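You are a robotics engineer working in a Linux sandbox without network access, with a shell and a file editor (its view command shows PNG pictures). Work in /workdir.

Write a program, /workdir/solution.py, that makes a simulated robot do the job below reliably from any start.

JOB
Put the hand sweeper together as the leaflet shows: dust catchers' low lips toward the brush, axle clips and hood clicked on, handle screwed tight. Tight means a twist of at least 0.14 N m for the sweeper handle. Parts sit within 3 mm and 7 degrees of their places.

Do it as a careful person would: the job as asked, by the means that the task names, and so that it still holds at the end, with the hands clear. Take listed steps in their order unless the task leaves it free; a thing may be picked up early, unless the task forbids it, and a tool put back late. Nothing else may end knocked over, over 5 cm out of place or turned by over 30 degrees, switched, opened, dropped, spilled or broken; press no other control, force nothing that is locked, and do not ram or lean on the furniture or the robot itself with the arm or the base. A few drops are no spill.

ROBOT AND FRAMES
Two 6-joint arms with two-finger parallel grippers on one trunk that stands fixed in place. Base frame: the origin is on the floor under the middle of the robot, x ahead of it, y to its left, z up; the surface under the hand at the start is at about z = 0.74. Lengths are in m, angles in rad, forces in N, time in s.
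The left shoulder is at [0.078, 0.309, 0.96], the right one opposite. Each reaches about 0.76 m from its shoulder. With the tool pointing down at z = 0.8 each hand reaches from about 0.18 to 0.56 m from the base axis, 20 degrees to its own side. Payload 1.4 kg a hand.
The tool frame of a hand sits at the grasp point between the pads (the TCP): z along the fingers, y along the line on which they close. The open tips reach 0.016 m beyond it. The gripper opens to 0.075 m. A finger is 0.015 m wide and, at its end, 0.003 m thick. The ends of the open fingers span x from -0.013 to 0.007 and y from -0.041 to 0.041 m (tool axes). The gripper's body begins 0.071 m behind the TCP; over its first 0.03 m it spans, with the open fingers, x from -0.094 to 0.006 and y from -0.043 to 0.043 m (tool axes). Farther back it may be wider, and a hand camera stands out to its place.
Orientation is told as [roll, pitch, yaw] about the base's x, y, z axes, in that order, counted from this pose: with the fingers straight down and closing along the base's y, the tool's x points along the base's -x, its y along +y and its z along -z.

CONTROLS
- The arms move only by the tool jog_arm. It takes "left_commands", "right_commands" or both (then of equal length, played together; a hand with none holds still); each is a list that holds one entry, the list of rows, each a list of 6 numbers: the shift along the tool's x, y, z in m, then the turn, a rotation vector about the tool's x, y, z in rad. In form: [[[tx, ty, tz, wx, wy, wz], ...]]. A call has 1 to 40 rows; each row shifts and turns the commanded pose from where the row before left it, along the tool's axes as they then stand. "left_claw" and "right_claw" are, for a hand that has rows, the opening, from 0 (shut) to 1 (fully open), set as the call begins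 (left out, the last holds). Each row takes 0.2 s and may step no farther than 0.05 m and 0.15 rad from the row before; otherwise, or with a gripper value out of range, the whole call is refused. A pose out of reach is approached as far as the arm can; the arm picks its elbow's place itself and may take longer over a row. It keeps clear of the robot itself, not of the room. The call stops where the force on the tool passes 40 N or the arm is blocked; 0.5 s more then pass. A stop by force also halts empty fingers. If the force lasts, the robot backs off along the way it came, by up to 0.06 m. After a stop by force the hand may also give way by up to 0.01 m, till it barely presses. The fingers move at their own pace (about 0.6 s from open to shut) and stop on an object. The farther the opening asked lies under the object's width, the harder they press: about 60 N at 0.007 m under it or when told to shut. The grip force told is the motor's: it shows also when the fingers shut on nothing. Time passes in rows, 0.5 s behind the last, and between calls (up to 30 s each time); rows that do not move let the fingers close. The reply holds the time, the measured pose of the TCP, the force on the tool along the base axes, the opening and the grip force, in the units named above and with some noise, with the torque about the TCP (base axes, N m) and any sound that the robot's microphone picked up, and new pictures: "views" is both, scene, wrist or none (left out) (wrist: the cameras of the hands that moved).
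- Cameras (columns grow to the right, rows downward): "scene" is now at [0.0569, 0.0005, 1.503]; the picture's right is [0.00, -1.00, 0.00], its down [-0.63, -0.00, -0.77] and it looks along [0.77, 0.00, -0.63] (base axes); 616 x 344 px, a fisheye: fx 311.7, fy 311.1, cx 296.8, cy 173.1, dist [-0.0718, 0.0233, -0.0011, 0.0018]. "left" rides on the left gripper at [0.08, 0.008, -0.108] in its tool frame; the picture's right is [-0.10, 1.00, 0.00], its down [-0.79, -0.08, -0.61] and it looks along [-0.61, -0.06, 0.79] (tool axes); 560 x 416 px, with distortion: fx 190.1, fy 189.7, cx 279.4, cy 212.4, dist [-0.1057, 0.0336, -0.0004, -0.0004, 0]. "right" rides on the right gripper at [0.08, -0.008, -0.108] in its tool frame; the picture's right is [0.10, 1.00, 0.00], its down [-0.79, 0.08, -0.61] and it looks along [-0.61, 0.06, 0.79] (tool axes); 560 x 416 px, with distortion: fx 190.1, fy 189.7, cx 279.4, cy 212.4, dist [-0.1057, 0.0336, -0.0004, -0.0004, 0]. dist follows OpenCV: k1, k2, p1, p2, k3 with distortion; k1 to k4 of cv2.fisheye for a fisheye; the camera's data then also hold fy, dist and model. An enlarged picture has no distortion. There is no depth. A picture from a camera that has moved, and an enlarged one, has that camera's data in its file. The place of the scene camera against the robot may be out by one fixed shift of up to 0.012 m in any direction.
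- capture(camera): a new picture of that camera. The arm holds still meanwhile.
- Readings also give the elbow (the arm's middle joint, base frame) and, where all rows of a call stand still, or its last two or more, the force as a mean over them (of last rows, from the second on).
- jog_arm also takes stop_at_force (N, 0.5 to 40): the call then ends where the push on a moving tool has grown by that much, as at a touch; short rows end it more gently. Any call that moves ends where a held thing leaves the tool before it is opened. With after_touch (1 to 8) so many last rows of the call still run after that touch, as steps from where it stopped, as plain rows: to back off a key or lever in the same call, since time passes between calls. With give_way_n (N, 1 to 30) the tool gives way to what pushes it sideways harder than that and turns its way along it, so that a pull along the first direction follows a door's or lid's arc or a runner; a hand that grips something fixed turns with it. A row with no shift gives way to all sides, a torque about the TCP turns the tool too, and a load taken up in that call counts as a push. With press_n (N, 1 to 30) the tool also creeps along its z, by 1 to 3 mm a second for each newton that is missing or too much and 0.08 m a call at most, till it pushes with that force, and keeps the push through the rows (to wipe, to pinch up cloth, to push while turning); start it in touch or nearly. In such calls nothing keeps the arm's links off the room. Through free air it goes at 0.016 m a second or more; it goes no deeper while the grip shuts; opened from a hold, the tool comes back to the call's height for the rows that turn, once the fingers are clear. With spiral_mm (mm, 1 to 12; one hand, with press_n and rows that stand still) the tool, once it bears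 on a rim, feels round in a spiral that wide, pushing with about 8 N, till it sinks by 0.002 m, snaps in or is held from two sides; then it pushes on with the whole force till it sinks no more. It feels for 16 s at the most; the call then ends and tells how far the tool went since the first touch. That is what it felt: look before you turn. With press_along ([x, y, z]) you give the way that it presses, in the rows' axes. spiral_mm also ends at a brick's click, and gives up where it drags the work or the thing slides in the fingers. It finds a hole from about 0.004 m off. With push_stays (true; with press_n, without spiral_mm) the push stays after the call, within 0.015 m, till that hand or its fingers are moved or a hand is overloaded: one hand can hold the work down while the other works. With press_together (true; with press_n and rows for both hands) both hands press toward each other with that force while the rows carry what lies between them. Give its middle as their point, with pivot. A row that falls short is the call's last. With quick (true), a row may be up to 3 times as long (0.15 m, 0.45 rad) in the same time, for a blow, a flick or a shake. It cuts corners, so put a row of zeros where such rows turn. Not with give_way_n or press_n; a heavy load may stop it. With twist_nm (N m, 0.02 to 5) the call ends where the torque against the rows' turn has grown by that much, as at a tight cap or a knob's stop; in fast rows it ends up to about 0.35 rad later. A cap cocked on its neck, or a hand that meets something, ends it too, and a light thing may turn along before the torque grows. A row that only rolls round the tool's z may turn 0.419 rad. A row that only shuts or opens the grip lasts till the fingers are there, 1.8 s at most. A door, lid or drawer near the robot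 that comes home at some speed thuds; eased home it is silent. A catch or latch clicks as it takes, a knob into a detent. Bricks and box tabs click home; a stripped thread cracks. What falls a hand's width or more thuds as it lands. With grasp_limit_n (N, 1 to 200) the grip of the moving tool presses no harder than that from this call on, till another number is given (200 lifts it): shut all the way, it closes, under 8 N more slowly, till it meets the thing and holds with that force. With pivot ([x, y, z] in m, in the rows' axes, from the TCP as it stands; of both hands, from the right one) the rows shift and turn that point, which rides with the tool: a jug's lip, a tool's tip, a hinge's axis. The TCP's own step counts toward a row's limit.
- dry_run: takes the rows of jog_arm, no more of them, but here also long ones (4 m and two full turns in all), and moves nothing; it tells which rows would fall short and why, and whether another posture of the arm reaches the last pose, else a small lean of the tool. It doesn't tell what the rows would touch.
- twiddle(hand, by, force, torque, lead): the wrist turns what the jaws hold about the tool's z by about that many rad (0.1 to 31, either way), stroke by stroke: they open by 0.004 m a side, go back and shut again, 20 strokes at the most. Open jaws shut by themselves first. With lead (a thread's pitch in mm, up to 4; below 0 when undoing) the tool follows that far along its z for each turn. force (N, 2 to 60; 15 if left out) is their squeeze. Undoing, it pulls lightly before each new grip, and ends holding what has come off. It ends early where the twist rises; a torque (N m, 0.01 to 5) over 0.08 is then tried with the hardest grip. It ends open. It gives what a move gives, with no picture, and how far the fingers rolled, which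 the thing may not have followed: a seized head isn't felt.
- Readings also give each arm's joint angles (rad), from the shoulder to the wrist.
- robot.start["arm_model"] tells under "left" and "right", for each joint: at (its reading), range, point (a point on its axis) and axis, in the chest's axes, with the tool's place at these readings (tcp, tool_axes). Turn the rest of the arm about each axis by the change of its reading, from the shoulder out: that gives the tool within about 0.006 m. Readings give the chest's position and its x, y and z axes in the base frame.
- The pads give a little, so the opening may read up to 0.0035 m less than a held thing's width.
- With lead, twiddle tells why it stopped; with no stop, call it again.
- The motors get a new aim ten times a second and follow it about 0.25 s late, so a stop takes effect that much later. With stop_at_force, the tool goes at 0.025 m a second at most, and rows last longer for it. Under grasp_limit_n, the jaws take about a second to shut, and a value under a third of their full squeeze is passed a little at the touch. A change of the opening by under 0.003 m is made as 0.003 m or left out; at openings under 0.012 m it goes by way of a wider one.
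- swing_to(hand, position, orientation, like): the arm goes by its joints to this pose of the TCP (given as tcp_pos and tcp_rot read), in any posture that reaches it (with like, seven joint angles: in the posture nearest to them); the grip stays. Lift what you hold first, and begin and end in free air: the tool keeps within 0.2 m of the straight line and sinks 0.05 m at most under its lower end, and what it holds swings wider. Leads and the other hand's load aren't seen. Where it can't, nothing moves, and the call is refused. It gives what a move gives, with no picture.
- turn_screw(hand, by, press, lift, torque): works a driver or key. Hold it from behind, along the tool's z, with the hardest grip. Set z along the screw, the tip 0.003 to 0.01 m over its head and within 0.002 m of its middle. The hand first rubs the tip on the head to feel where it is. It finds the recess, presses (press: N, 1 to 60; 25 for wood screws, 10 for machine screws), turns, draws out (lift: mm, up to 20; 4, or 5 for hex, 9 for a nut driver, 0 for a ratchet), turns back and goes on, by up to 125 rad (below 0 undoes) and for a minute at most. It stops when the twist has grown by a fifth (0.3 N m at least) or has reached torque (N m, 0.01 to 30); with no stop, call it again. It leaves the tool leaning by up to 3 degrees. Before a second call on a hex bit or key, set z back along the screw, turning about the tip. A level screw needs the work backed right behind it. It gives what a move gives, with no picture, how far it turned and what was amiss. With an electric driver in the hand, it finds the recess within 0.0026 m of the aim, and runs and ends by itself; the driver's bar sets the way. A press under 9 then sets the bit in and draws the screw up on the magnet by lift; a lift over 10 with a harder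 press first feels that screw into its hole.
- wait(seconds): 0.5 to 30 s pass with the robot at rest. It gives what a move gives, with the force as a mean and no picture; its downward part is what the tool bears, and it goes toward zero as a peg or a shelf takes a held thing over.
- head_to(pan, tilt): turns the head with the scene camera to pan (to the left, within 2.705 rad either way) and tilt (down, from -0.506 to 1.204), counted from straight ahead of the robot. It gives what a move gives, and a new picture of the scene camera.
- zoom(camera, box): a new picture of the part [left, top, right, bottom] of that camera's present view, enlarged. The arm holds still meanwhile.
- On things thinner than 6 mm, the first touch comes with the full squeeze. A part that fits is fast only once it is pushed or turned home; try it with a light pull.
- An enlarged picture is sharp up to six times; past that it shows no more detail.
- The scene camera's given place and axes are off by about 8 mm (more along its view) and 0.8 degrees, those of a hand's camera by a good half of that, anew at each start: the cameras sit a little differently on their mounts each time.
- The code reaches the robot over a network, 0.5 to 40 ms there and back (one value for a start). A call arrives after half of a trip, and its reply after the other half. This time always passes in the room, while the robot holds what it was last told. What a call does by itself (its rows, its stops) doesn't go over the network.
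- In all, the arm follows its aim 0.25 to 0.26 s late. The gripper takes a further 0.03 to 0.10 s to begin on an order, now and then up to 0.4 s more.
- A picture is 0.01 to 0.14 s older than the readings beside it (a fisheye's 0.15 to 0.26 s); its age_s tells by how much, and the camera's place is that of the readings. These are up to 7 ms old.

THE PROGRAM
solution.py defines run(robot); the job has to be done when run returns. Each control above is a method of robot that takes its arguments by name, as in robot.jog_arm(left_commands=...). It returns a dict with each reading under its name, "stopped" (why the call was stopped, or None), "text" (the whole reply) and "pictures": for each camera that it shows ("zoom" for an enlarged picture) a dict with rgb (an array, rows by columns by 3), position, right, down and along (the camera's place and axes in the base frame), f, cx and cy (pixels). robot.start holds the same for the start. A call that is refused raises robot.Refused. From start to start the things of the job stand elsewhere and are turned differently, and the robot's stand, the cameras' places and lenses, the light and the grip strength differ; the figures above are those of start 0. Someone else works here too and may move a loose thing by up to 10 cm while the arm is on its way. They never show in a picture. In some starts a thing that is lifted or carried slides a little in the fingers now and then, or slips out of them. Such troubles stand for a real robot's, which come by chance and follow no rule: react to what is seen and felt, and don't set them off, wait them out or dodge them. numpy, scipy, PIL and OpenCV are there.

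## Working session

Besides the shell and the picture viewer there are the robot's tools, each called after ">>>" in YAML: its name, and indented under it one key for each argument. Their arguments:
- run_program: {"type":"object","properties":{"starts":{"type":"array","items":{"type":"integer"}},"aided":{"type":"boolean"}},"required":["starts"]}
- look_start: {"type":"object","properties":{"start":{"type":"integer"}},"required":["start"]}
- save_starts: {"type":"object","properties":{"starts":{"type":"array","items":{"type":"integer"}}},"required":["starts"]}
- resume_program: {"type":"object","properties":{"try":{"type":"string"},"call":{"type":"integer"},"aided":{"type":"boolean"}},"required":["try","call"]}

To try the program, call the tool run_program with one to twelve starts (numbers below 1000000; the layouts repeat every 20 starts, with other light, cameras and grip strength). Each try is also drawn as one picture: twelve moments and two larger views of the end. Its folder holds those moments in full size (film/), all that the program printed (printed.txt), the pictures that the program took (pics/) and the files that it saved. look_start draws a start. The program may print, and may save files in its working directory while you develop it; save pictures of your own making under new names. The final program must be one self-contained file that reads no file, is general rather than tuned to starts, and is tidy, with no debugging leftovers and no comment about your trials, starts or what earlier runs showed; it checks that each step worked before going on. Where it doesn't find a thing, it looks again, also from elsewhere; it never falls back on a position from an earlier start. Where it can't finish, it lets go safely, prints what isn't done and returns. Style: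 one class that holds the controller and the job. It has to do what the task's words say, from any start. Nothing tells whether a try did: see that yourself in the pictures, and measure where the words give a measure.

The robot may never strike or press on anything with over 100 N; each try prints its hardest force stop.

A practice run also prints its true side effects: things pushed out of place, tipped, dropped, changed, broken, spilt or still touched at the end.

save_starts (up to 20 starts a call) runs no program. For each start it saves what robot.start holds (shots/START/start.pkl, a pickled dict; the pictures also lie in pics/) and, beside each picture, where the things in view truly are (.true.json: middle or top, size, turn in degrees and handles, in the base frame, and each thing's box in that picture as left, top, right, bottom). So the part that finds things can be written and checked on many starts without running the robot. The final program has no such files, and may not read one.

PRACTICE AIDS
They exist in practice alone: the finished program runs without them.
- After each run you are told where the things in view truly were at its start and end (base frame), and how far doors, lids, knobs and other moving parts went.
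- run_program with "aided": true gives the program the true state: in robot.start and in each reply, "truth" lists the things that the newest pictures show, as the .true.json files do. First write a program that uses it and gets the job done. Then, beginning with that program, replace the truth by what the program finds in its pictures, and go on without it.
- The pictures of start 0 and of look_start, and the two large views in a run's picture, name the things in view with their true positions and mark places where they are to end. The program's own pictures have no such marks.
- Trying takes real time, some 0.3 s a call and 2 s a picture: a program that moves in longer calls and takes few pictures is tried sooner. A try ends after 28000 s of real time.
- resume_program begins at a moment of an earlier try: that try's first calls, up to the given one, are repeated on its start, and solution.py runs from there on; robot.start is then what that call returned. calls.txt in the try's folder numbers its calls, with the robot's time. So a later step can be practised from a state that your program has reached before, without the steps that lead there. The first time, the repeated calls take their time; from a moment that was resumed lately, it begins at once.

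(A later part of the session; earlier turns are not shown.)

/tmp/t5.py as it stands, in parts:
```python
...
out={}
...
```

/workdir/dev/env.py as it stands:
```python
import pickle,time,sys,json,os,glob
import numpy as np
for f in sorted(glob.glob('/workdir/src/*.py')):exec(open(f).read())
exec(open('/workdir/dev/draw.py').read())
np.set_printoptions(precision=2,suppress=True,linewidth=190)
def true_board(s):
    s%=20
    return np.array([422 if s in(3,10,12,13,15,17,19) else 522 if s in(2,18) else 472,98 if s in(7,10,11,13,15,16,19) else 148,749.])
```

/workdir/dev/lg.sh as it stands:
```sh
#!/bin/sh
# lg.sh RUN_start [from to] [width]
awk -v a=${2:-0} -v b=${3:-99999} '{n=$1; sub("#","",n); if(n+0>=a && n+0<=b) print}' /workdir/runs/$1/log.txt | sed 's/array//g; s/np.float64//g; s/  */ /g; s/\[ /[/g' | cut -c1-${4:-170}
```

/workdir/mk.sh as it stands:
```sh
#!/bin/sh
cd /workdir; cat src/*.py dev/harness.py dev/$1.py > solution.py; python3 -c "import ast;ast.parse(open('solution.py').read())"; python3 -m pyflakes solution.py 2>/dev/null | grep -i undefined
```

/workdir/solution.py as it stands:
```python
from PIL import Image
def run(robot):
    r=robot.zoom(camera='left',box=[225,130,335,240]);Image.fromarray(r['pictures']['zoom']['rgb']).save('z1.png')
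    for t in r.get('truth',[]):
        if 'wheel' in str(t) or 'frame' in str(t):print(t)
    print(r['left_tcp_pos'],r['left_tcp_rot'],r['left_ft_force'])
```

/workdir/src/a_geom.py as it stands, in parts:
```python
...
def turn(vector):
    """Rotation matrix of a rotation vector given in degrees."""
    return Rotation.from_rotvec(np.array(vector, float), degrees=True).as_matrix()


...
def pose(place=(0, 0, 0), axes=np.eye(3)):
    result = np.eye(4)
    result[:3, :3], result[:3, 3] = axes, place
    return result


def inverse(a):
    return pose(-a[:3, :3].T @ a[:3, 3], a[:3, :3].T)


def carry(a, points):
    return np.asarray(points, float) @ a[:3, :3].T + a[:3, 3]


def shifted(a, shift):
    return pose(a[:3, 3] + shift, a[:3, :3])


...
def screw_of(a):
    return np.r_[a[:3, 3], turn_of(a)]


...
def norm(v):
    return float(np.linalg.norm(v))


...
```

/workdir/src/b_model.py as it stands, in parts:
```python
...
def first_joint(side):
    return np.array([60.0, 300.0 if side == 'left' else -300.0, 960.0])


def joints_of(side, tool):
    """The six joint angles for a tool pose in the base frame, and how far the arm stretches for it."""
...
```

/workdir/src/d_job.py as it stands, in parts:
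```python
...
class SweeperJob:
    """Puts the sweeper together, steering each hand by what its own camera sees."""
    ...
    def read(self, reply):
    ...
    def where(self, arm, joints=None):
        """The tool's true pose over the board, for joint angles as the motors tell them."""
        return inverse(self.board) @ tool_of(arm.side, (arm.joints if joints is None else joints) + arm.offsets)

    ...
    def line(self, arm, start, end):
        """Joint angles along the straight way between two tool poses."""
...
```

```bash
cd /workdir && dev/lg.sh 033_start32 181 300 250 | grep -v "stops so far\|look \|refit\|TEXT" | head -30; dev/lg.sh 033_start35 480 600 250 | grep -v "stops so far\|look \|refit\|TEXT\|find" | head -24
```

```text
#181 t276 pressed [[2.0, 0.0, 15.0], [3.0, 1.0, -2.0]] [0.35 81.01 28.23 0.26 -0.18 0.19]
#181 t276 LET GO at [0.35 81.01 28.23 0.26 -0.18 0.19] F [2.6 1.1 -2.4]
#185 t279 seat axle clip [(0.96, 173), (0.91, 205)]
#185 t279 == checkpoint axle clip
#185 t279 plan axle clip (21.8, 'right', 'lay', ([-80., -144., 3., 0., 0., 0.])) cpu 2.7
#185 t279 PICK right axle clip [-152.29 -158.39 -1.17 -86.39 1.54 89.63] tool [2.23 46.37 -178.76]
 #187 jog_arm {'stopped': "stopped in row 23 (right hand): the arm was blocked (arm near the robot's body); the commanded pose is now the measured one", 'right hand out of reach, approached as far as the arm can': "row 23 (row 23: the arm would meet 
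#187 t292 SETBACK the right arm stopped: stopped in row 23 (right hand): the arm was blocked (arm near the robot's body); the commanded pose is now the measured one
#187 t292 == checkpoint recover
#190 t299 plan axle clip (21.8, 'right', 'lay', ([-80., -144., 3., 0., 0., 0.])) cpu 2.7
#190 t299 PICK right axle clip [-152.29 -158.39 -1.17 -86.39 1.54 89.63] tool [2.23 46.37 -178.76]
#191 t307 SETBACK the right arm stopped: row 23 (row 23: the arm would meet the robot's body; short by 0.009 m and 0.07 rad)
#191 t307 == checkpoint recover
#194 t314 plan axle clip (21.8, 'right', 'lay', ([-80., -144., 3., 0., 0., 0.])) cpu 2.8
#194 t314 PICK right axle clip [-152.29 -158.39 -1.17 -86.39 1.54 89.63] tool [2.23 46.37 -178.76]
#195 t322 SETBACK the right arm stopped: row 23 (row 23: the arm would meet the robot's body; short by 0.01 m and 0.07 rad)
#195 t322 == checkpoint recover
#198 t330 plan axle clip (21.8, 'right', 'lay', ([-80., -144., 3., 0., 0., 0.])) cpu 2.8
#198 t330 PICK right axle clip [-152.29 -158.39 -1.17 -86.39 1.54 89.63] tool [2.23 46.37 -178.76]
#199 t338 SETBACK the right arm stopped: row 23 (row 23: the arm would meet the robot's body; short by 0.007 m and 0.07 rad)
#199 t338 == checkpoint recover
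#202 t345 plan axle clip (21.8, 'right', 'lay', ([-80., -144., 3., 0., 0., 0.])) cpu 2.8
#202 t345 PICK right axle clip [-152.29 -158.39 -1.17 -86.39 1.54 89.63] tool [2.23 46.37 -178.76]
#203 t353 SETBACK the right arm stopped: row 23 (row 23: the arm would meet the robot's body; short by 0.009 m and 0.07 rad)
#203 t353 == checkpoint recover
#206 t361 plan axle clip (21.8, 'right', 'lay', ([-80., -144., 3., 0., 0., 0.])) cpu 2.8
#206 t361 PICK right axle clip [-152.29 -158.39 -1.17 -86.39 1.54 89.63] tool [2.23 46.37 -178.76]
#207 t369 SETBACK the right arm stopped: row 23 (row 23: the arm would meet the robot's body; short by 0.01 m and 0.087 rad)
#207 t369 == checkpoint recover
#210 t376 plan axle clip (21.8, 'right', 'lay', ([-80., -144., 3., 0., 0., 0.])) cpu 2.9
#486 t737 plan handle (32.8, 'right', 'pull', ([83.45, -140.13, 11.03, 86.43, -0.1 , -92.1 ])) cpu 0.3
#486 t737 PULL right handle [83.45 -140.13 11.03 86.43 -0.1 -92.1 ] tool [25. 0. -56.2] [-45. 0. 0.]
#495 t750 plan handle (32.8, 'right', 'pull', ([46.22, -141.62, 14.8 , 89.14, 0.04, -91.84])) cpu 0.3
#495 t750 PULL right handle [46.22 -141.62 14.8 89.14 0.04 -91.84] tool [25. 0. -53.72] [-45. 0. 0.]
#504 t763 plan handle (32.8, 'left', 'pull', ([7.22, -141.68, 15.22, 88.92, 0.03, -92.32])) cpu 0.3
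#504 t763 PULL left handle [7.22 -141.68 15.22 88.92 0.03 -92.32] tool [25. 0. -139.23] [-45. 0. 0.]
#516 t786 plan handle (32.8, 'left', 'pull', ([-28.73, -140.6 , 10.89, 86.8 , -0.03, -93.29])) cpu 0.3
#516 t786 PULL left handle [-28.73 -140.6 10.89 86.8 -0.03 -93.29] tool [25. 0. -142.88] [-45. 0. 0.]
 #523 jog_arm {'left hand out of reach, approached as far as the arm can': "row 8 (row 8: the arm would meet the robot's body; short by 0.006 m and 0.0 rad)"}
#523 t796 SETBACK the left arm stopped: row 8 (row 8: the arm would meet the robot's body; short by 0.006 m and 0.0 rad)
#523 t796 == checkpoint recover
 #524 jog_arm {'left hand out of reach, approached as far as the arm can': "row 1 (row 1: the arm would meet the robot's body; short by 0.009 m and 0.0 rad)"}
#524 t796 == checkpoint recover
 #525 jog_arm {'left hand out of reach, approached as far as the arm can': "row 1 (row 1: the arm would meet the robot's body; short by 0.01 m and 0.0 rad)"}
#525 t797 == checkpoint recover
 #526 jog_arm {'left hand out of reach, approached as far as the arm can': "row 1 (row 1: the arm would meet the robot's body; short by 0.01 m and 0.0 rad)"}
#526 t798 == checkpoint recover
 #527 jog_arm {'left hand out of reach, approached as far as the arm can': "row 1 (row 1: the arm would meet the robot's body; short by 0.009 m and 0.0 rad)"}
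#527 t799 == checkpoint recover
 #528 jog_arm {'left hand out of reach, approached as far as the arm can': "row 1 (row 1: the arm would meet the robot's body; short by 0.01 m and 0.0 rad)"}
#528 t800 == checkpoint recover
 #529 jog_arm {'left hand out of reach, approached as far as the arm can': "row 1 (row 1: the arm would meet the robot's body; short by 0.01 m and 0.0 rad)"}
#529 t800 == checkpoint recover
 #530 jog_arm {'left hand out of reach, approached as far as the arm can': "row 1 (row 1: the arm would meet the robot's body; short by 0.009 m and 0.0 rad)"}
```

```bash
cd /workdir && grep -l dry_run dev/*.py; cat dev/t6.py | head -30; grep -h -A12 "dry_run" runs/03[012]*/calls.txt | head -3
```

```text
dev/t5.py
def run(robot):
    j=Dev(robot)
    def f():
        j.insist(j.get_ready)
        arm=j.right
        for pitch in (58,):
            axes=turn(-pitch*Y)@DOWN
            T=pose((120,-145,120),axes)
            j.travel(arm,T);j.look(arm);j.look(arm)
            j.move(arm,pose((120,-145,65),axes));j.look(arm);j.look(arm)
            for z in np.arange(60,10,-3):
                j.move(arm,pose((120,-145,z),axes),0.1,free=False)
                W=j.where(arm);j.say('z',z,eul(W@pose(axes=DOWN)),'lens',carry(W,arm.mount[:3,3]),'F',arm.force)
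                if W[2,3]>z+7:break
            j.look(arm);W=j.where(arm);j.say('end',eul(W@pose(axes=DOWN)),'lens',carry(W,arm.mount[:3,3]))
            j.shift(arm,60*Z)
        # side view of the hand
        j.travel(arm,pose((-60,-150,200),turn(90*Z)@DOWN))
        j.look(arm)
        j.move(arm,pose((-60,-150,230),turn(-45*Y)@turn(90*Z)@DOWN));j.look(arm)
        j.pending=None
        whole=view_of(robot.head_to(pan=0.0,tilt=0.9)['pictures']['scene']);whole.pose=inverse(j.board)@whole.told
        c=pixels_of(whole,carry(j.where(arm),[(20,0,-80)]))[0]
        v=j.picture('scene',np.r_[c-95,c+95]);v.pose=inverse(j.board)@v.told
    j.guarded(f)
3 5.0 s dry_run
4 5.1 s dry_run
5 5.1 s dry_run
```

```bash
cd /workdir && cat dev/t5.py; cat > dev/t7.py <<'E'
def run(robot):
    rng=np.random.default_rng(int(abs(robot.start['left_tcp_pos'][0])*1e4));out=[]
    j=SweeperJob(robot)
    for arm in j.arms:
        j.read(robot.swing_to(hand=arm.side,position=[.3,.2 if arm is j.left else -.62,.9] if 0 else [v/1000 for v in REST[arm.side]],orientation=[0,0,0],like=list(arm.angles)))
    n=0
    while n<900:
        arm=j.arms[n%2]
        p=np.array([rng.uniform(210,400),rng.uniform(-250,300),rng.uniform(750,900)])
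        axes=turn(rng.uniform(-70,70)*Z)@turn(-rng.uniform(-45,55)*Y)@turn(rng.uniform(-25,25)*X)@turn(rng.uniform(-110,110)*Z)@DOWN
        T=pose(p,axes);q,st=joints_of(arm.side,T)
        if st>500 or st<200 or (q<JOINT_LOW+.08).any() or (q>JOINT_HIGH-.08).any():continue
        n+=1
        mid=pose((380,p[1]*.5+(100 if arm is j.left else -100),900),DOWN)
        rows=[];a=pose(REST[arm.side],DOWN)
        for b in (mid,shifted(T,70*X),T):
            s=screw_of(inverse(a)@b);rows.append([*s[:3]/1000,*np.radians(s[3:])]);a=b
        try:r=robot.dry_run(**{arm.side+'_commands':[rows]})
        except robot.Refused as e:continue
        out.append((arm.side,T,r.get(arm.side+' hand would fall short')))
    pickle.dump(out,open('dry.pkl','wb'));print(collections.Counter(str(o[2])[:40] for o in out).most_common(8))
E
./mk.sh t7
```

```text
def run(robot):
    j=Dev(robot)
    def rows_to(start,tools):
        rows=[]
        for T in tools:
            s=screw_of(inverse(start)@T);start=T;rows.append([*s[:3]/1000,*np.radians(s[3:])])
        return rows
    P=lambda x,y,z,p,yaw=0:pose((x,y,z),turn(yaw*Z)@turn(-p*Y)@DOWN)
    for a in j.arms:j.park(a)
    out=[]
    for a,ys in ((j.left,(350,250,180,120,60,0,-60,-120,-180)),(j.right,(-250,-120,0,120))):
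      for y in ys:
        for z,p,yaw in ((770,0,0),(770,25,0),(770,48,0),(810,48,0),(860,30,0),(920,30,0),(860,60,0),(770,30,45),(770,30,-45)):
            tools=[P(x,y,z,p,yaw) for x in range(450,200,-10)]
            tools=[T for T in tools if joints_of(a.side,T)[1]<500]
            if not tools: continue
            first=[pose((T[0,3],T[1,3],950),T[:3,:3]) for T in tools[:1]]
            try:r=robot.dry_run(**{a.side+'_commands':[rows_to(a.aim,first+tools)]})
            except robot.Refused as e: r={'text':str(e)}
            out.append((a.side,first+tools,r['text']))
    pickle.dump((out,j.left.told,j.right.told),open('dry.pkl','wb'))
```

>>> run_program:
  starts: [0,1]

```text
start 0: the program ran to its end; ended at 11 s after 902 calls; force stops 0; side effects: none; picture: runs/035_start0/film.png
truly, at the start (base frame, m): brush roller middle [0.352, -0.117, 0.769], turned 0.0 degrees; sweeper wheel middle [0.362, 0.238, 0.769], turned 0.0 degrees; sweeper wheel middle [0.362, 0.178, 0.769], turned 0.0 degrees; sweeper wheel middle [0.362, 0.118, 0.769], turned 0.0 degrees; sweeper wheel middle [0.362, 0.058, 0.769], turned 0.0 degrees; brush comb middle [0.417, -0.117, 0.769], turned -90.0 degrees; brush comb middle [0.457, -0.117, 0.769], turned -90.0 degrees; dust catcher middle [0.331, 0.354, 0.772], turned 84.0 degrees; dust catcher middle [0.422, 0.423, 0.772], turned -90.0 degrees; axle clip middle [0.538, -0.096, 0.753], turned -118.0 degrees; axle clip middle [0.604, -0.042, 0.753], turned 2.0 degrees; sweeper hood middle [0.544, 0.423, 0.777], turned -90.0 degrees; sweeper handle middle [0.597, -0.217, 0.82], turned -90.0 degrees; sweeper work board middle [0.472, 0.148, 0.756], turned -90.0 degrees; sweeper frame middle [0.512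, 0.148, 0.766], turned -90.0 degrees
truly, at the end (base frame, m): brush roller middle [0.352, -0.117, 0.769], turned 0.0 degrees; sweeper wheel middle [0.362, 0.238, 0.769], turned 0.0 degrees; sweeper wheel middle [0.362, 0.178, 0.769], turned 0.0 degrees; sweeper wheel middle [0.362, 0.118, 0.769], turned 0.0 degrees; sweeper wheel middle [0.362, 0.058, 0.769], turned 0.0 degrees; brush comb middle [0.417, -0.117, 0.769], turned -90.0 degrees; brush comb middle [0.457, -0.117, 0.769], turned -90.0 degrees; dust catcher middle [0.331, 0.354, 0.772], turned 84.0 degrees; dust catcher middle [0.422, 0.423, 0.772], turned -90.0 degrees; axle clip middle [0.538, -0.096, 0.753], turned -118.0 degrees; axle clip middle [0.604, -0.042, 0.753], turned 2.0 degrees; sweeper hood middle [0.544, 0.423, 0.777], turned -90.0 degrees; sweeper handle middle [0.597, -0.217, 0.82], turned -90.0 degrees
[('None', 760), ('row 3 (row 3: the arm would meet the rob', 64), ('row 2 (row 2: joint 4 at its end (1 is a', 47), ('row 2, 3 (row 2: the arm would meet the ', 11), ("row 2 (row 2: the arm can't take that po", 8), ('row 2, 3 (row 2: joint 4 at its end (1 i', 5), ('row 3 (row 3: the arm would meet the oth', 2), ('row 2 (row 2: the arm is stretched; shor', 1)]

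start 1: the program ran to its end; ended at 10 s after 902 calls; force stops 0; side effects: none; picture: runs/035_start1/film.png
truly, at the start (base frame, m): brush roller middle [0.352, -0.117, 0.769], turned 0.0 degrees; sweeper wheel middle [0.362, 0.238, 0.769], turned 0.0 degrees; sweeper wheel middle [0.362, 0.178, 0.769], turned 0.0 degrees; sweeper wheel middle [0.362, 0.118, 0.769], turned 0.0 degrees; sweeper wheel middle [0.362, 0.058, 0.769], turned 0.0 degrees; brush comb middle [0.417, -0.117, 0.769], turned -90.0 degrees; brush comb middle [0.457, -0.117, 0.769], turned -90.0 degrees; dust catcher middle [0.321, 0.41, 0.772], turned -112.0 degrees; dust catcher middle [0.422, 0.423, 0.772], turned -90.0 degrees; axle clip middle [0.507, -0.097, 0.768], turned 0.0 degrees; axle clip middle [0.557, -0.097, 0.768], turned 0.0 degrees; sweeper hood middle [0.544, 0.423, 0.777], turned -90.0 degrees; sweeper handle middle [0.597, -0.217, 0.82], turned -90.0 degrees; sweeper work board middle [0.472, 0.148, 0.756], turned -90.0 degrees; sweeper frame middle [0.512, 0.148, 0.766], turned -90.0 degrees
truly, at the end (base frame, m): brush roller middle [0.352, -0.117, 0.769], turned 0.0 degrees; sweeper wheel middle [0.362, 0.238, 0.769], turned 0.0 degrees; sweeper wheel middle [0.362, 0.178, 0.769], turned 0.0 degrees; sweeper wheel middle [0.362, 0.118, 0.769], turned 0.0 degrees; sweeper wheel middle [0.362, 0.058, 0.769], turned 0.0 degrees; brush comb middle [0.417, -0.117, 0.769], turned -90.0 degrees; brush comb middle [0.457, -0.117, 0.769], turned -90.0 degrees; dust catcher middle [0.321, 0.41, 0.772], turned -112.0 degrees; dust catcher middle [0.422, 0.423, 0.772], turned -90.0 degrees; axle clip middle [0.507, -0.097, 0.768], turned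 0.0 degrees; axle clip middle [0.557, -0.097, 0.768], turned 0.0 degrees; sweeper hood middle [0.544, 0.423, 0.777], turned -90.0 degrees; sweeper handle middle [0.597, -0.217, 0.82], turned -90.0 degrees
[('None', 730), ('row 2 (row 2: joint 4 at its end (1 is a', 67), ('row 3 (row 3: the arm would meet the rob', 63), ('row 2, 3 (row 2: joint 4 at its end (1 i', 11), ("row 2 (row 2: the arm can't take that po", 11), ('row 2, 3 (row 2: the arm would meet the ', 11), ('row 2 (row 2: the arm is stretched; shor', 6), ("row 2, 3 (row 2: the arm can't take that", 1)]
```

```bash
cd /workdir && cat > dev/body.py <<'E'
exec(open('/workdir/dev/off.py').read())
import re
D=[o for s in(0,1) for o in pickle.load(open(f'runs/035_start{s}/dry.pkl','rb'))]
P=[];L=[];S=[]
for side,T,r in D:
    r=r or ''
    if 'row 3' in r and "robot's body" in r or ('2, 3' in r and "body" in r):
        m=re.findall(r'short by ([\d.]+) m',r);L.append(1);S.append(float(m[-1]))
    elif not r or r.startswith('row 2 ('):L.append(0);S.append(0)
    else:continue
    P.append((side,T))
L=np.array(L);S=np.array(S);print(len(L),L.sum())
def pts(side,T):
    q=joints_of(side,T)[0];a=np.degrees(q)
    links=((first_joint(side),Z),(20*X,Y),(264*Z,Y),(252.2*Z,Y),(74*Z,-X),(166.1*Z,-Z));t=np.eye(4);o=[]
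    for (off,ax),an in zip(links,a):t=t@pose(off,turn(ax*an));o.append(t[:3,3])
    return np.r_[carry(T,[(100,0,-120),(-44.5,0,-110),(-90,0,-80),(0,40,-80),(0,-40,-80),(0,0,0)]),o[2:5]]
Q=np.array([pts(*p) for p in P])
old=((np.where(Q[:,0,2]<890,186,140)-Q[:,0,0])/2.5>5)
print('old: missed',(L&~old).sum(),'false',(~L.astype(bool)&old).sum())
if __name__=='__main__':
    import matplotlib;matplotlib.use('Agg');import matplotlib.pyplot as plt
E
python3 -c "import matplotlib" ; sed -i '/__main__/,$d' dev/body.py; cat >> dev/body.py <<'E'
im=np.full((900,1500,3),255,np.uint8)
for col,k in enumerate((0,1,7)):
    for q,l in zip(Q,L):
        c=(0,0,255) if l else (180,140,0)
        if q[k,0]<300:
            cv2.circle(im,(int(col*500+250+q[k,1]*.75),int(420-q[k,0]*1.4)),2,c,-1)
            if abs(q[k,1])<130:cv2.circle(im,(int(col*500+q[k,0]*1.5),int(890-(q[k,2]-740)*1.1)),2,c,-1)
    for x in range(0,301,50):
        cv2.line(im,(col*500,int(420-x*1.4)),(col*500+490,int(420-x*1.4)),(200,200,200));cv2.putText(im,str(x),(col*500,int(420-x*1.4)),0,.4,0)
        cv2.line(im,(int(col*500+x*1.5),450),(int(col*500+x*1.5),890),(200,200,200));cv2.putText(im,str(x),(int(col*500+x*1.5),460),0,.4,0)
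    for z in range(750,1150,50):cv2.putText(im,str(z),(col*500,int(890-(z-740)*1.1)),0,.4,0)
    for y in range(-300,301,100):cv2.putText(im,str(y),(int(col*500+240+y*.75),435),0,.4,0)
cv2.imwrite('/tmp/m.jpg',im)
E
python3 dev/body.py
```

```text
1778 148
old: missed 50 false 95Traceback (most recent call last):
  File "<string>", line 1, in <module>
    import matplotlib
ModuleNotFoundError: No module named 'matplotlib'
```

View /tmp/m.jpg

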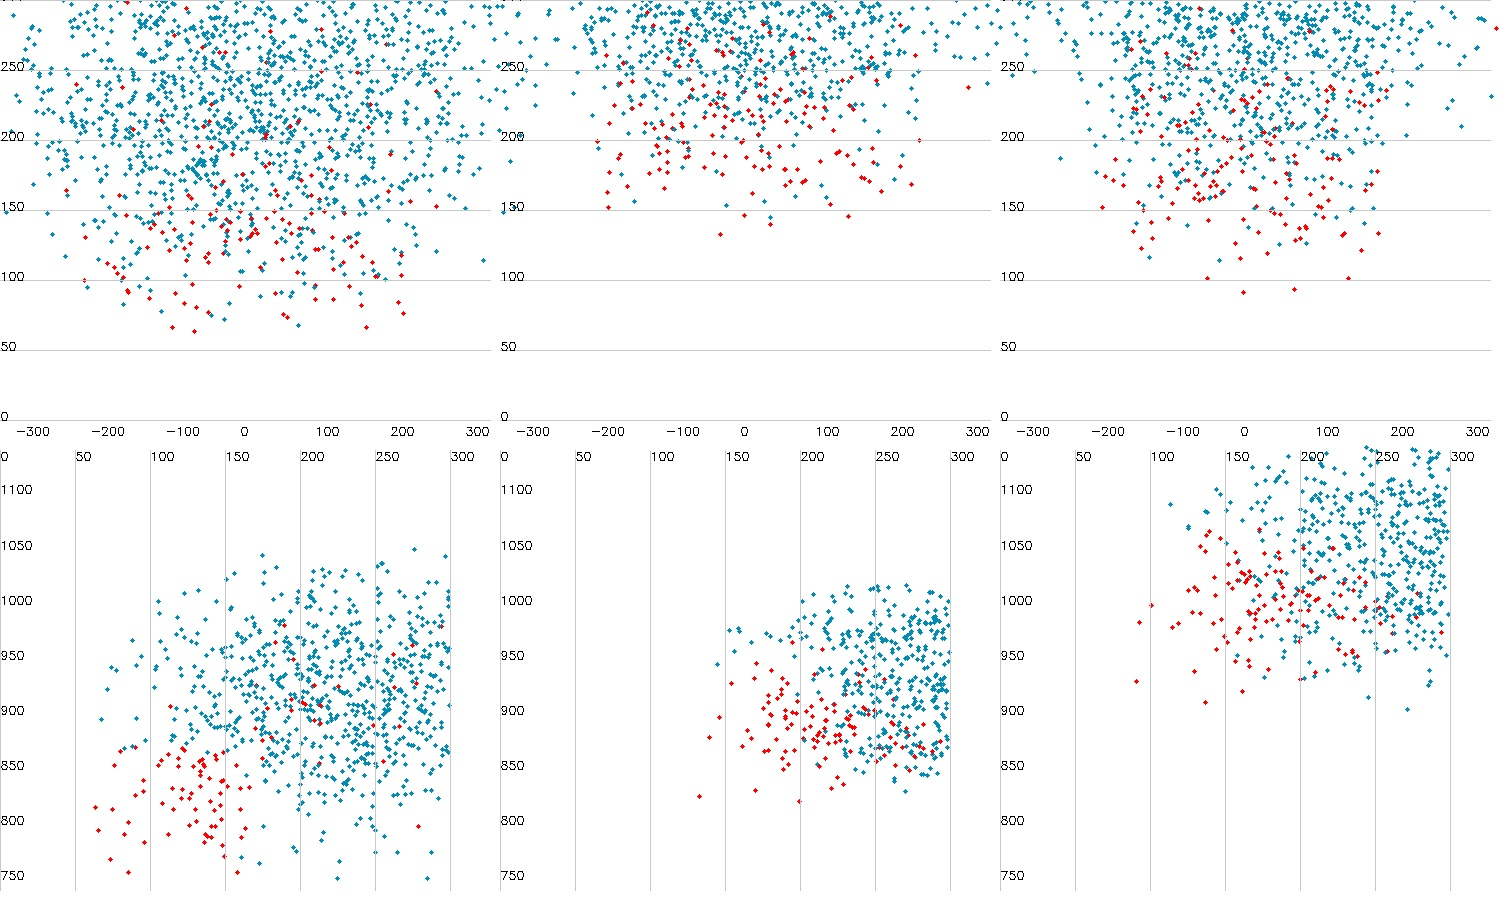

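```bash
cd /workdir && sed -i '/^im=np.full/,$d' dev/body.py && cat >> dev/body.py <<'E'
from scipy.optimize import minimize
Ts=np.array([T for _,T in P])
cam=(Q[:,0,0]<168)&(Q[:,0,2]<872)
print('cam group',(cam&(L>0)).sum(),'false',(cam&(L==0)).sum())
rest=~cam
for i in np.flatnonzero(rest&(L>0))[:45]:
    side,T=P[i];q=joints_of(side,T)[0];sg=1 if side=='left' else -1
    print(side[0],'tcp',T[:3,3].round(),'q',q.round(1),'cam',Q[i,0].round(),'back',Q[i,2].round(),'w',Q[i,6].round(),'short',S[i])
E
python3 dev/body.py
```

```text
1778 148
old: missed 50 false 95
cam group 94 false 9
l tcp [273. -31. 820.] q [-1.3  0.5  1.7  0.7  0.4 -1.4] cam [302.  19. 965.] back [167. -71. 859.] w [ 106.  150. 1186.] short 0.022
r tcp [238. -66. 835.] q [ 1.2  0.5  1.7  1.2 -0.3  1.2] cam [294. -85. 979.] back [159.  12. 880.] w [ 112. -162. 1191.] short 0.029
r tcp [ 227. -137.  827.] q [ 1.1  0.5  1.7  1.3 -0.3  0.6] cam [ 238. -170.  979.] back [212. -21. 857.] w [ 136. -164. 1186.] short 0.015
r tcp [266. -28. 756.] q [ 1.2  1.   1.2  1.4 -0.2  1.1] cam [328. -33. 899.] back [199.  66. 792.] w [ 157.  -78. 1103.] short 0.012
l tcp [216. 172. 765.] q [-1.   0.3  2.3  0.6  0.2 -0.9] cam [234. 249. 900.] back [180.  77. 829.] w [ 116.  213. 1211.] short 0.044
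l tcp [ 280. -116.  788.] q [-1.3  0.7  1.7  0.1  0.4 -0.8] cam [255.  22. 857.] back [ 200. -164.  864.] w [ 112.  119. 1163.] short 0.004
r tcp [ 266. -117.  803.] q [ 1.1  0.3  2.2  0.6 -0.4  1.4] cam [ 298. -164.  949.] back [171. -58. 848.] w [ 100. -221. 1215.] short 0.028
l tcp [ 263. -134.  857.] q [-1.3  0.4  1.9 -0.1  0.1 -1.4] cam [309.  -3. 928.] back [ 159. -126.  916.] w [  99.  176. 1200.] short 0.025
l tcp [270.  40. 818.] q [-1.3  0.4  2.2  0.1  0.7 -0.7] cam [209. 158. 901.] back [189. -33. 869.] w [  92.  190. 1206.] short 0.007
l tcp [ 242. -156.  765.] q [-1.4  0.9  1.2  0.7  0.4 -1.1] cam [266. -64. 889.] back [ 146. -201.  823.] w [ 102.   74. 1120.] short 0.044
l tcp [220. 190. 800.] q [-0.9  0.5  1.9  1.3  0.1 -1.6] cam [334. 179. 906.] back [161. 104. 860.] w [ 148.  181. 1191.] short 0.024
r tcp [ 230. -153.  829.] q [ 1.2  0.2  2.2  0.8 -0.6  0. ] cam [ 130. -219.  930.] back [220. -51. 892.] w [  88. -234. 1219.] short 0.018
l tcp [226.  16. 790.] q [-1.2  0.8  1.3  1.2  0.3 -0.1] cam [171.  68. 926.] back [236. -93. 840.] w [ 135.  101. 1140.] short 0.012
l tcp [216. -10. 789.] q [-1.2  1.   1.   1.6  0.  -0.8] cam [277.  27. 928.] back [ 187. -118.  834.] w [ 148.   71. 1098.] short 0.036
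r tcp [ 222. -168.  772.] q [ 1.1  0.3  2.3  0.6 -0.3  1. ] cam [ 240. -231.  914.] back [163. -77. 825.] w [ 107. -209. 1211.] short 0.054
r tcp [228. 236. 754.] q [ 1.4  0.9  1.6 -0.3 -0.1  1.1] cam [279.  95. 798.] back [134. 221. 827.] w [ 107.  -70. 1114.] short 0.051
l tcp [213.  55. 803.] q [-1.2  0.1  2.3  0.3  0.1 -0.5] cam [190. 187. 883.] back [183.  -6. 903.] w [  83.  247. 1221.] short 0.034
l tcp [236.  -9. 806.] q [-1.3  0.5  1.9  0.5  0.4 -0.5] cam [194. 106. 904.] back [183. -86. 882.] w [  95.  168. 1197.] short 0.031
l tcp [216. 106. 779.] q [-1.1  0.5  2.   0.8  0.4  0.5] cam [ 95. 133. 874.] back [260.  30. 862.] w [ 122.  177. 1196.] short 0.006
l tcp [215. 136. 758.] q [-1.2  0.7  1.9  0.9  0.4 -0.8] cam [225. 160. 912.] back [160.  32. 782.] w [ 123.  125. 1165.] short 0.039
l tcp [219. -23. 821.] q [-1.3  0.9  1.   1.5  0.3 -0.1] cam [184.  26. 965.] back [ 220. -135.  863.] w [ 132.   79. 1116.] short 0.014
l tcp [ 212. -114.  758.] q [-1.3  1.2  0.7  1.4  0.3 -0.1] cam [170. -35. 887.] back [ 199. -216.  821.] w [ 120.   42. 1058.] short 0.031
l tcp [219. 190. 785.] q [ 0.1  0.5  2.3  0.7 -0.6  1.4] cam [268. 182. 933.] back [221. 310. 795.] w [ 201.  319. 1194.] short 0.009
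r tcp [234.  45. 850.] q [ 1.3  0.5  1.6  0.8 -0.5  0.5] cam [196. -69. 950.] back [177. 122. 922.] w [  91. -164. 1195.] short 0.012
r tcp [226. 124. 796.] q [ 1.3  0.9  1.   1.1 -0.3  0.4] cam [202.  21. 911.] back [187. 210. 870.] w [ 112.  -75. 1118.] short 0.032
r tcp [260.  62. 768.] q [ 1.2  0.6  2.2 -0.4 -0.   1.3] cam [310. -67. 840.] back [163.  59. 839.] w [ 122. -151. 1183.] short 0.031
r tcp [ 212. -195.  791.] q [ 1.   0.4  2.1  0.9 -0.3  0.3] cam [ 164. -244.  931.] back [230. -86. 840.] w [ 125. -208. 1207.] short 0.023
r tcp [213. -45. 788.] q [ 1.1  0.4  1.9  0.7 -0.1  0.5] cam [ 207. -155.  899.] back [198.  37. 875.] w [ 111. -190. 1204.] short 0.029
l tcp [217.  89. 755.] q [-1.2  0.9  1.5  1.2  0.4 -0.2] cam [179. 108. 905.] back [212. -30. 772.] w [ 141.   85. 1121.] short 0.02
r tcp [258. 237. 824.] q [ 1.3  1.   0.9  0.7 -0.3  0.6] cam [249.  96. 889.] back [194. 280. 917.] w [ 114.  -71. 1113.] short 0.006
r tcp [280. 168. 760.] q [ 1.4  1.2  0.9  0.7 -0.9  0.7] cam [213.  64. 855.] back [192. 245. 788.] w [ 101.  -38. 1057.] short 0.063
l tcp [251. -68. 807.] q [-1.3  0.6  1.6  0.6  0.4 -0.4] cam [210.  54. 894.] back [ 207. -140.  893.] w [ 108.  141. 1180.] short 0.011
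r tcp [224.   5. 785.] q [ 1.2  0.9  1.2  1.3 -0.1  0.3] cam [210. -62. 925.] back [229. 112. 841.] w [ 144.  -98. 1134.] short 0.007
l tcp [258. -82. 807.] q [-1.3  0.8  1.4  0.8  0.6 -0.4] cam [204.  23. 909.] back [ 201. -167.  869.] w [ 106.  103. 1151.] short 0.009
l tcp [223. 178. 838.] q [-1.2  0.3  2.1  1.   0.8  0.5] cam [ 84. 198. 907.] back [233.  74. 898.] w [  98.  204. 1211.] short 0.014
l tcp [ 226. -175.  830.] q [-1.4  0.8  1.   0.9  0.2 -0.6] cam [226. -51. 925.] back [ 170. -237.  917.] w [ 105.   87. 1135.] short 0.026
r tcp [244.  14. 779.] q [1.1 0.6 1.6 0.9 0.2 1.2] cam [326. -76. 876.] back [199.  71. 875.] w [ 142. -152. 1178.] short 0.019
l tcp [261.  62. 859.] q [-1.2  0.2  2.   0.7  0.5 -1. ] cam [248. 143. 992.] back [174. -11. 900.] w [  85.  227. 1218.] short 0.025
l tcp [212. -52. 790.] q [-1.1  0.4  2.1  0.3  0.1  1.9] cam [114. -85. 906.] back [255.  38. 857.] w [ 116.  196. 1205.] short 0.016
l tcp [233. -59. 803.] q [-1.4  0.9  1.1  1.3  0.4 -1. ] cam [263. -32. 954.] back [ 143. -132.  838.] w [ 105.   77. 1124.] short 0.061
r tcp [230. -67. 816.] q [ 1.2  0.7  1.5  1.3 -0.2  0.9] cam [ 275. -100.  962.] back [183.  36. 858.] w [ 131. -133. 1169.] short 0.038
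r tcp [224. 109. 757.] q [ 1.3  1.1  0.9  1.2 -0.3  0.2] cam [181.  21. 879.] back [206. 206. 826.] w [ 121.  -55. 1084.] short 0.02
l tcp [286. -17. 765.] q [-1.1  0.5  2.3 -0.5  0.1 -1.2] cam [306. 125. 825.] back [194. -32. 842.] w [ 134.  161. 1185.] short 0.008
l tcp [219. -98. 754.] q [-1.2  1.   0.9  1.2  0.1  0. ] cam [175. -11. 876.] back [ 243. -187.  831.] w [ 144.   67. 1093.] short 0.01
r tcp [ 283. -127.  769.] q [ 1.1  0.7  1.8  1.  -0.4  1.4] cam [ 334. -113.  916.] back [197. -48. 796.] w [ 153. -134. 1161.] short 0.004
```

```bash
cd /workdir && sed -i '/^cam=/,$d' dev/body.py && cat >> dev/body.py <<'E'
def margin(p):
    X0,Y0,Z0,cx,cz,rc,bx,bz,rb=p
    out=[]
    for pt,r in (((cx,0,cz),rc),((bx,0,bz),rb)):
        c=Ts[:,:3,:3]@np.array(pt)+Ts[:,:3,3]
        d=np.c_[c[:,0]-X0,np.abs(c[:,1])-Y0,c[:,2]-Z0]
        out.append(np.linalg.norm(d.clip(0),axis=1)+np.minimum(d.max(1),0)-r)
    return np.min(out,0)
def loss(p):
    m=margin(p);return (np.logaddexp(0,np.where(L>0,m,-m)/4).clip(0,6)).sum()
r=minimize(loss,[140,250,850,100,-120,25,-70,-80,70],method='Powell');r=minimize(loss,r.x,method='Nelder-Mead',options=dict(maxiter=4000))
m=margin(r.x);print(r.x.round(),r.fun,'missed',np.sort(m[L>0])[-12:].round(),'false',np.sort(m[L==0])[:12].round())
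for i in np.flatnonzero((L>0)&(m>6)):
    side,T=P[i];print(side,T[:3,3].round(),joints_of(side,T)[0].round(1),Q[i,[0,2,7]].round().tolist(),S[i])
E
python3 dev/body.py
```

```text
1778 148
old: missed 50 false 95
[ 159.  276.  853.   87. -117.   17.  -49.  -78.   70.] 42.92160697947197 missed [-2. -2. -2. -2. -1. -1. -0.  0.  0.  0.  2.  8.] false [-25. -10.  -6.  -5.  -4.  -3.  -1.  -1.  -1.  -0.   2.   2.]
right [305.  63. 775.] [ 0.9  0.6  2.2 -0.5 -0.2 -1.8] [[175.0, 82.0, 859.0], [318.0, -44.0, 827.0], [210.0, -94.0, 938.0]] 0.004
```

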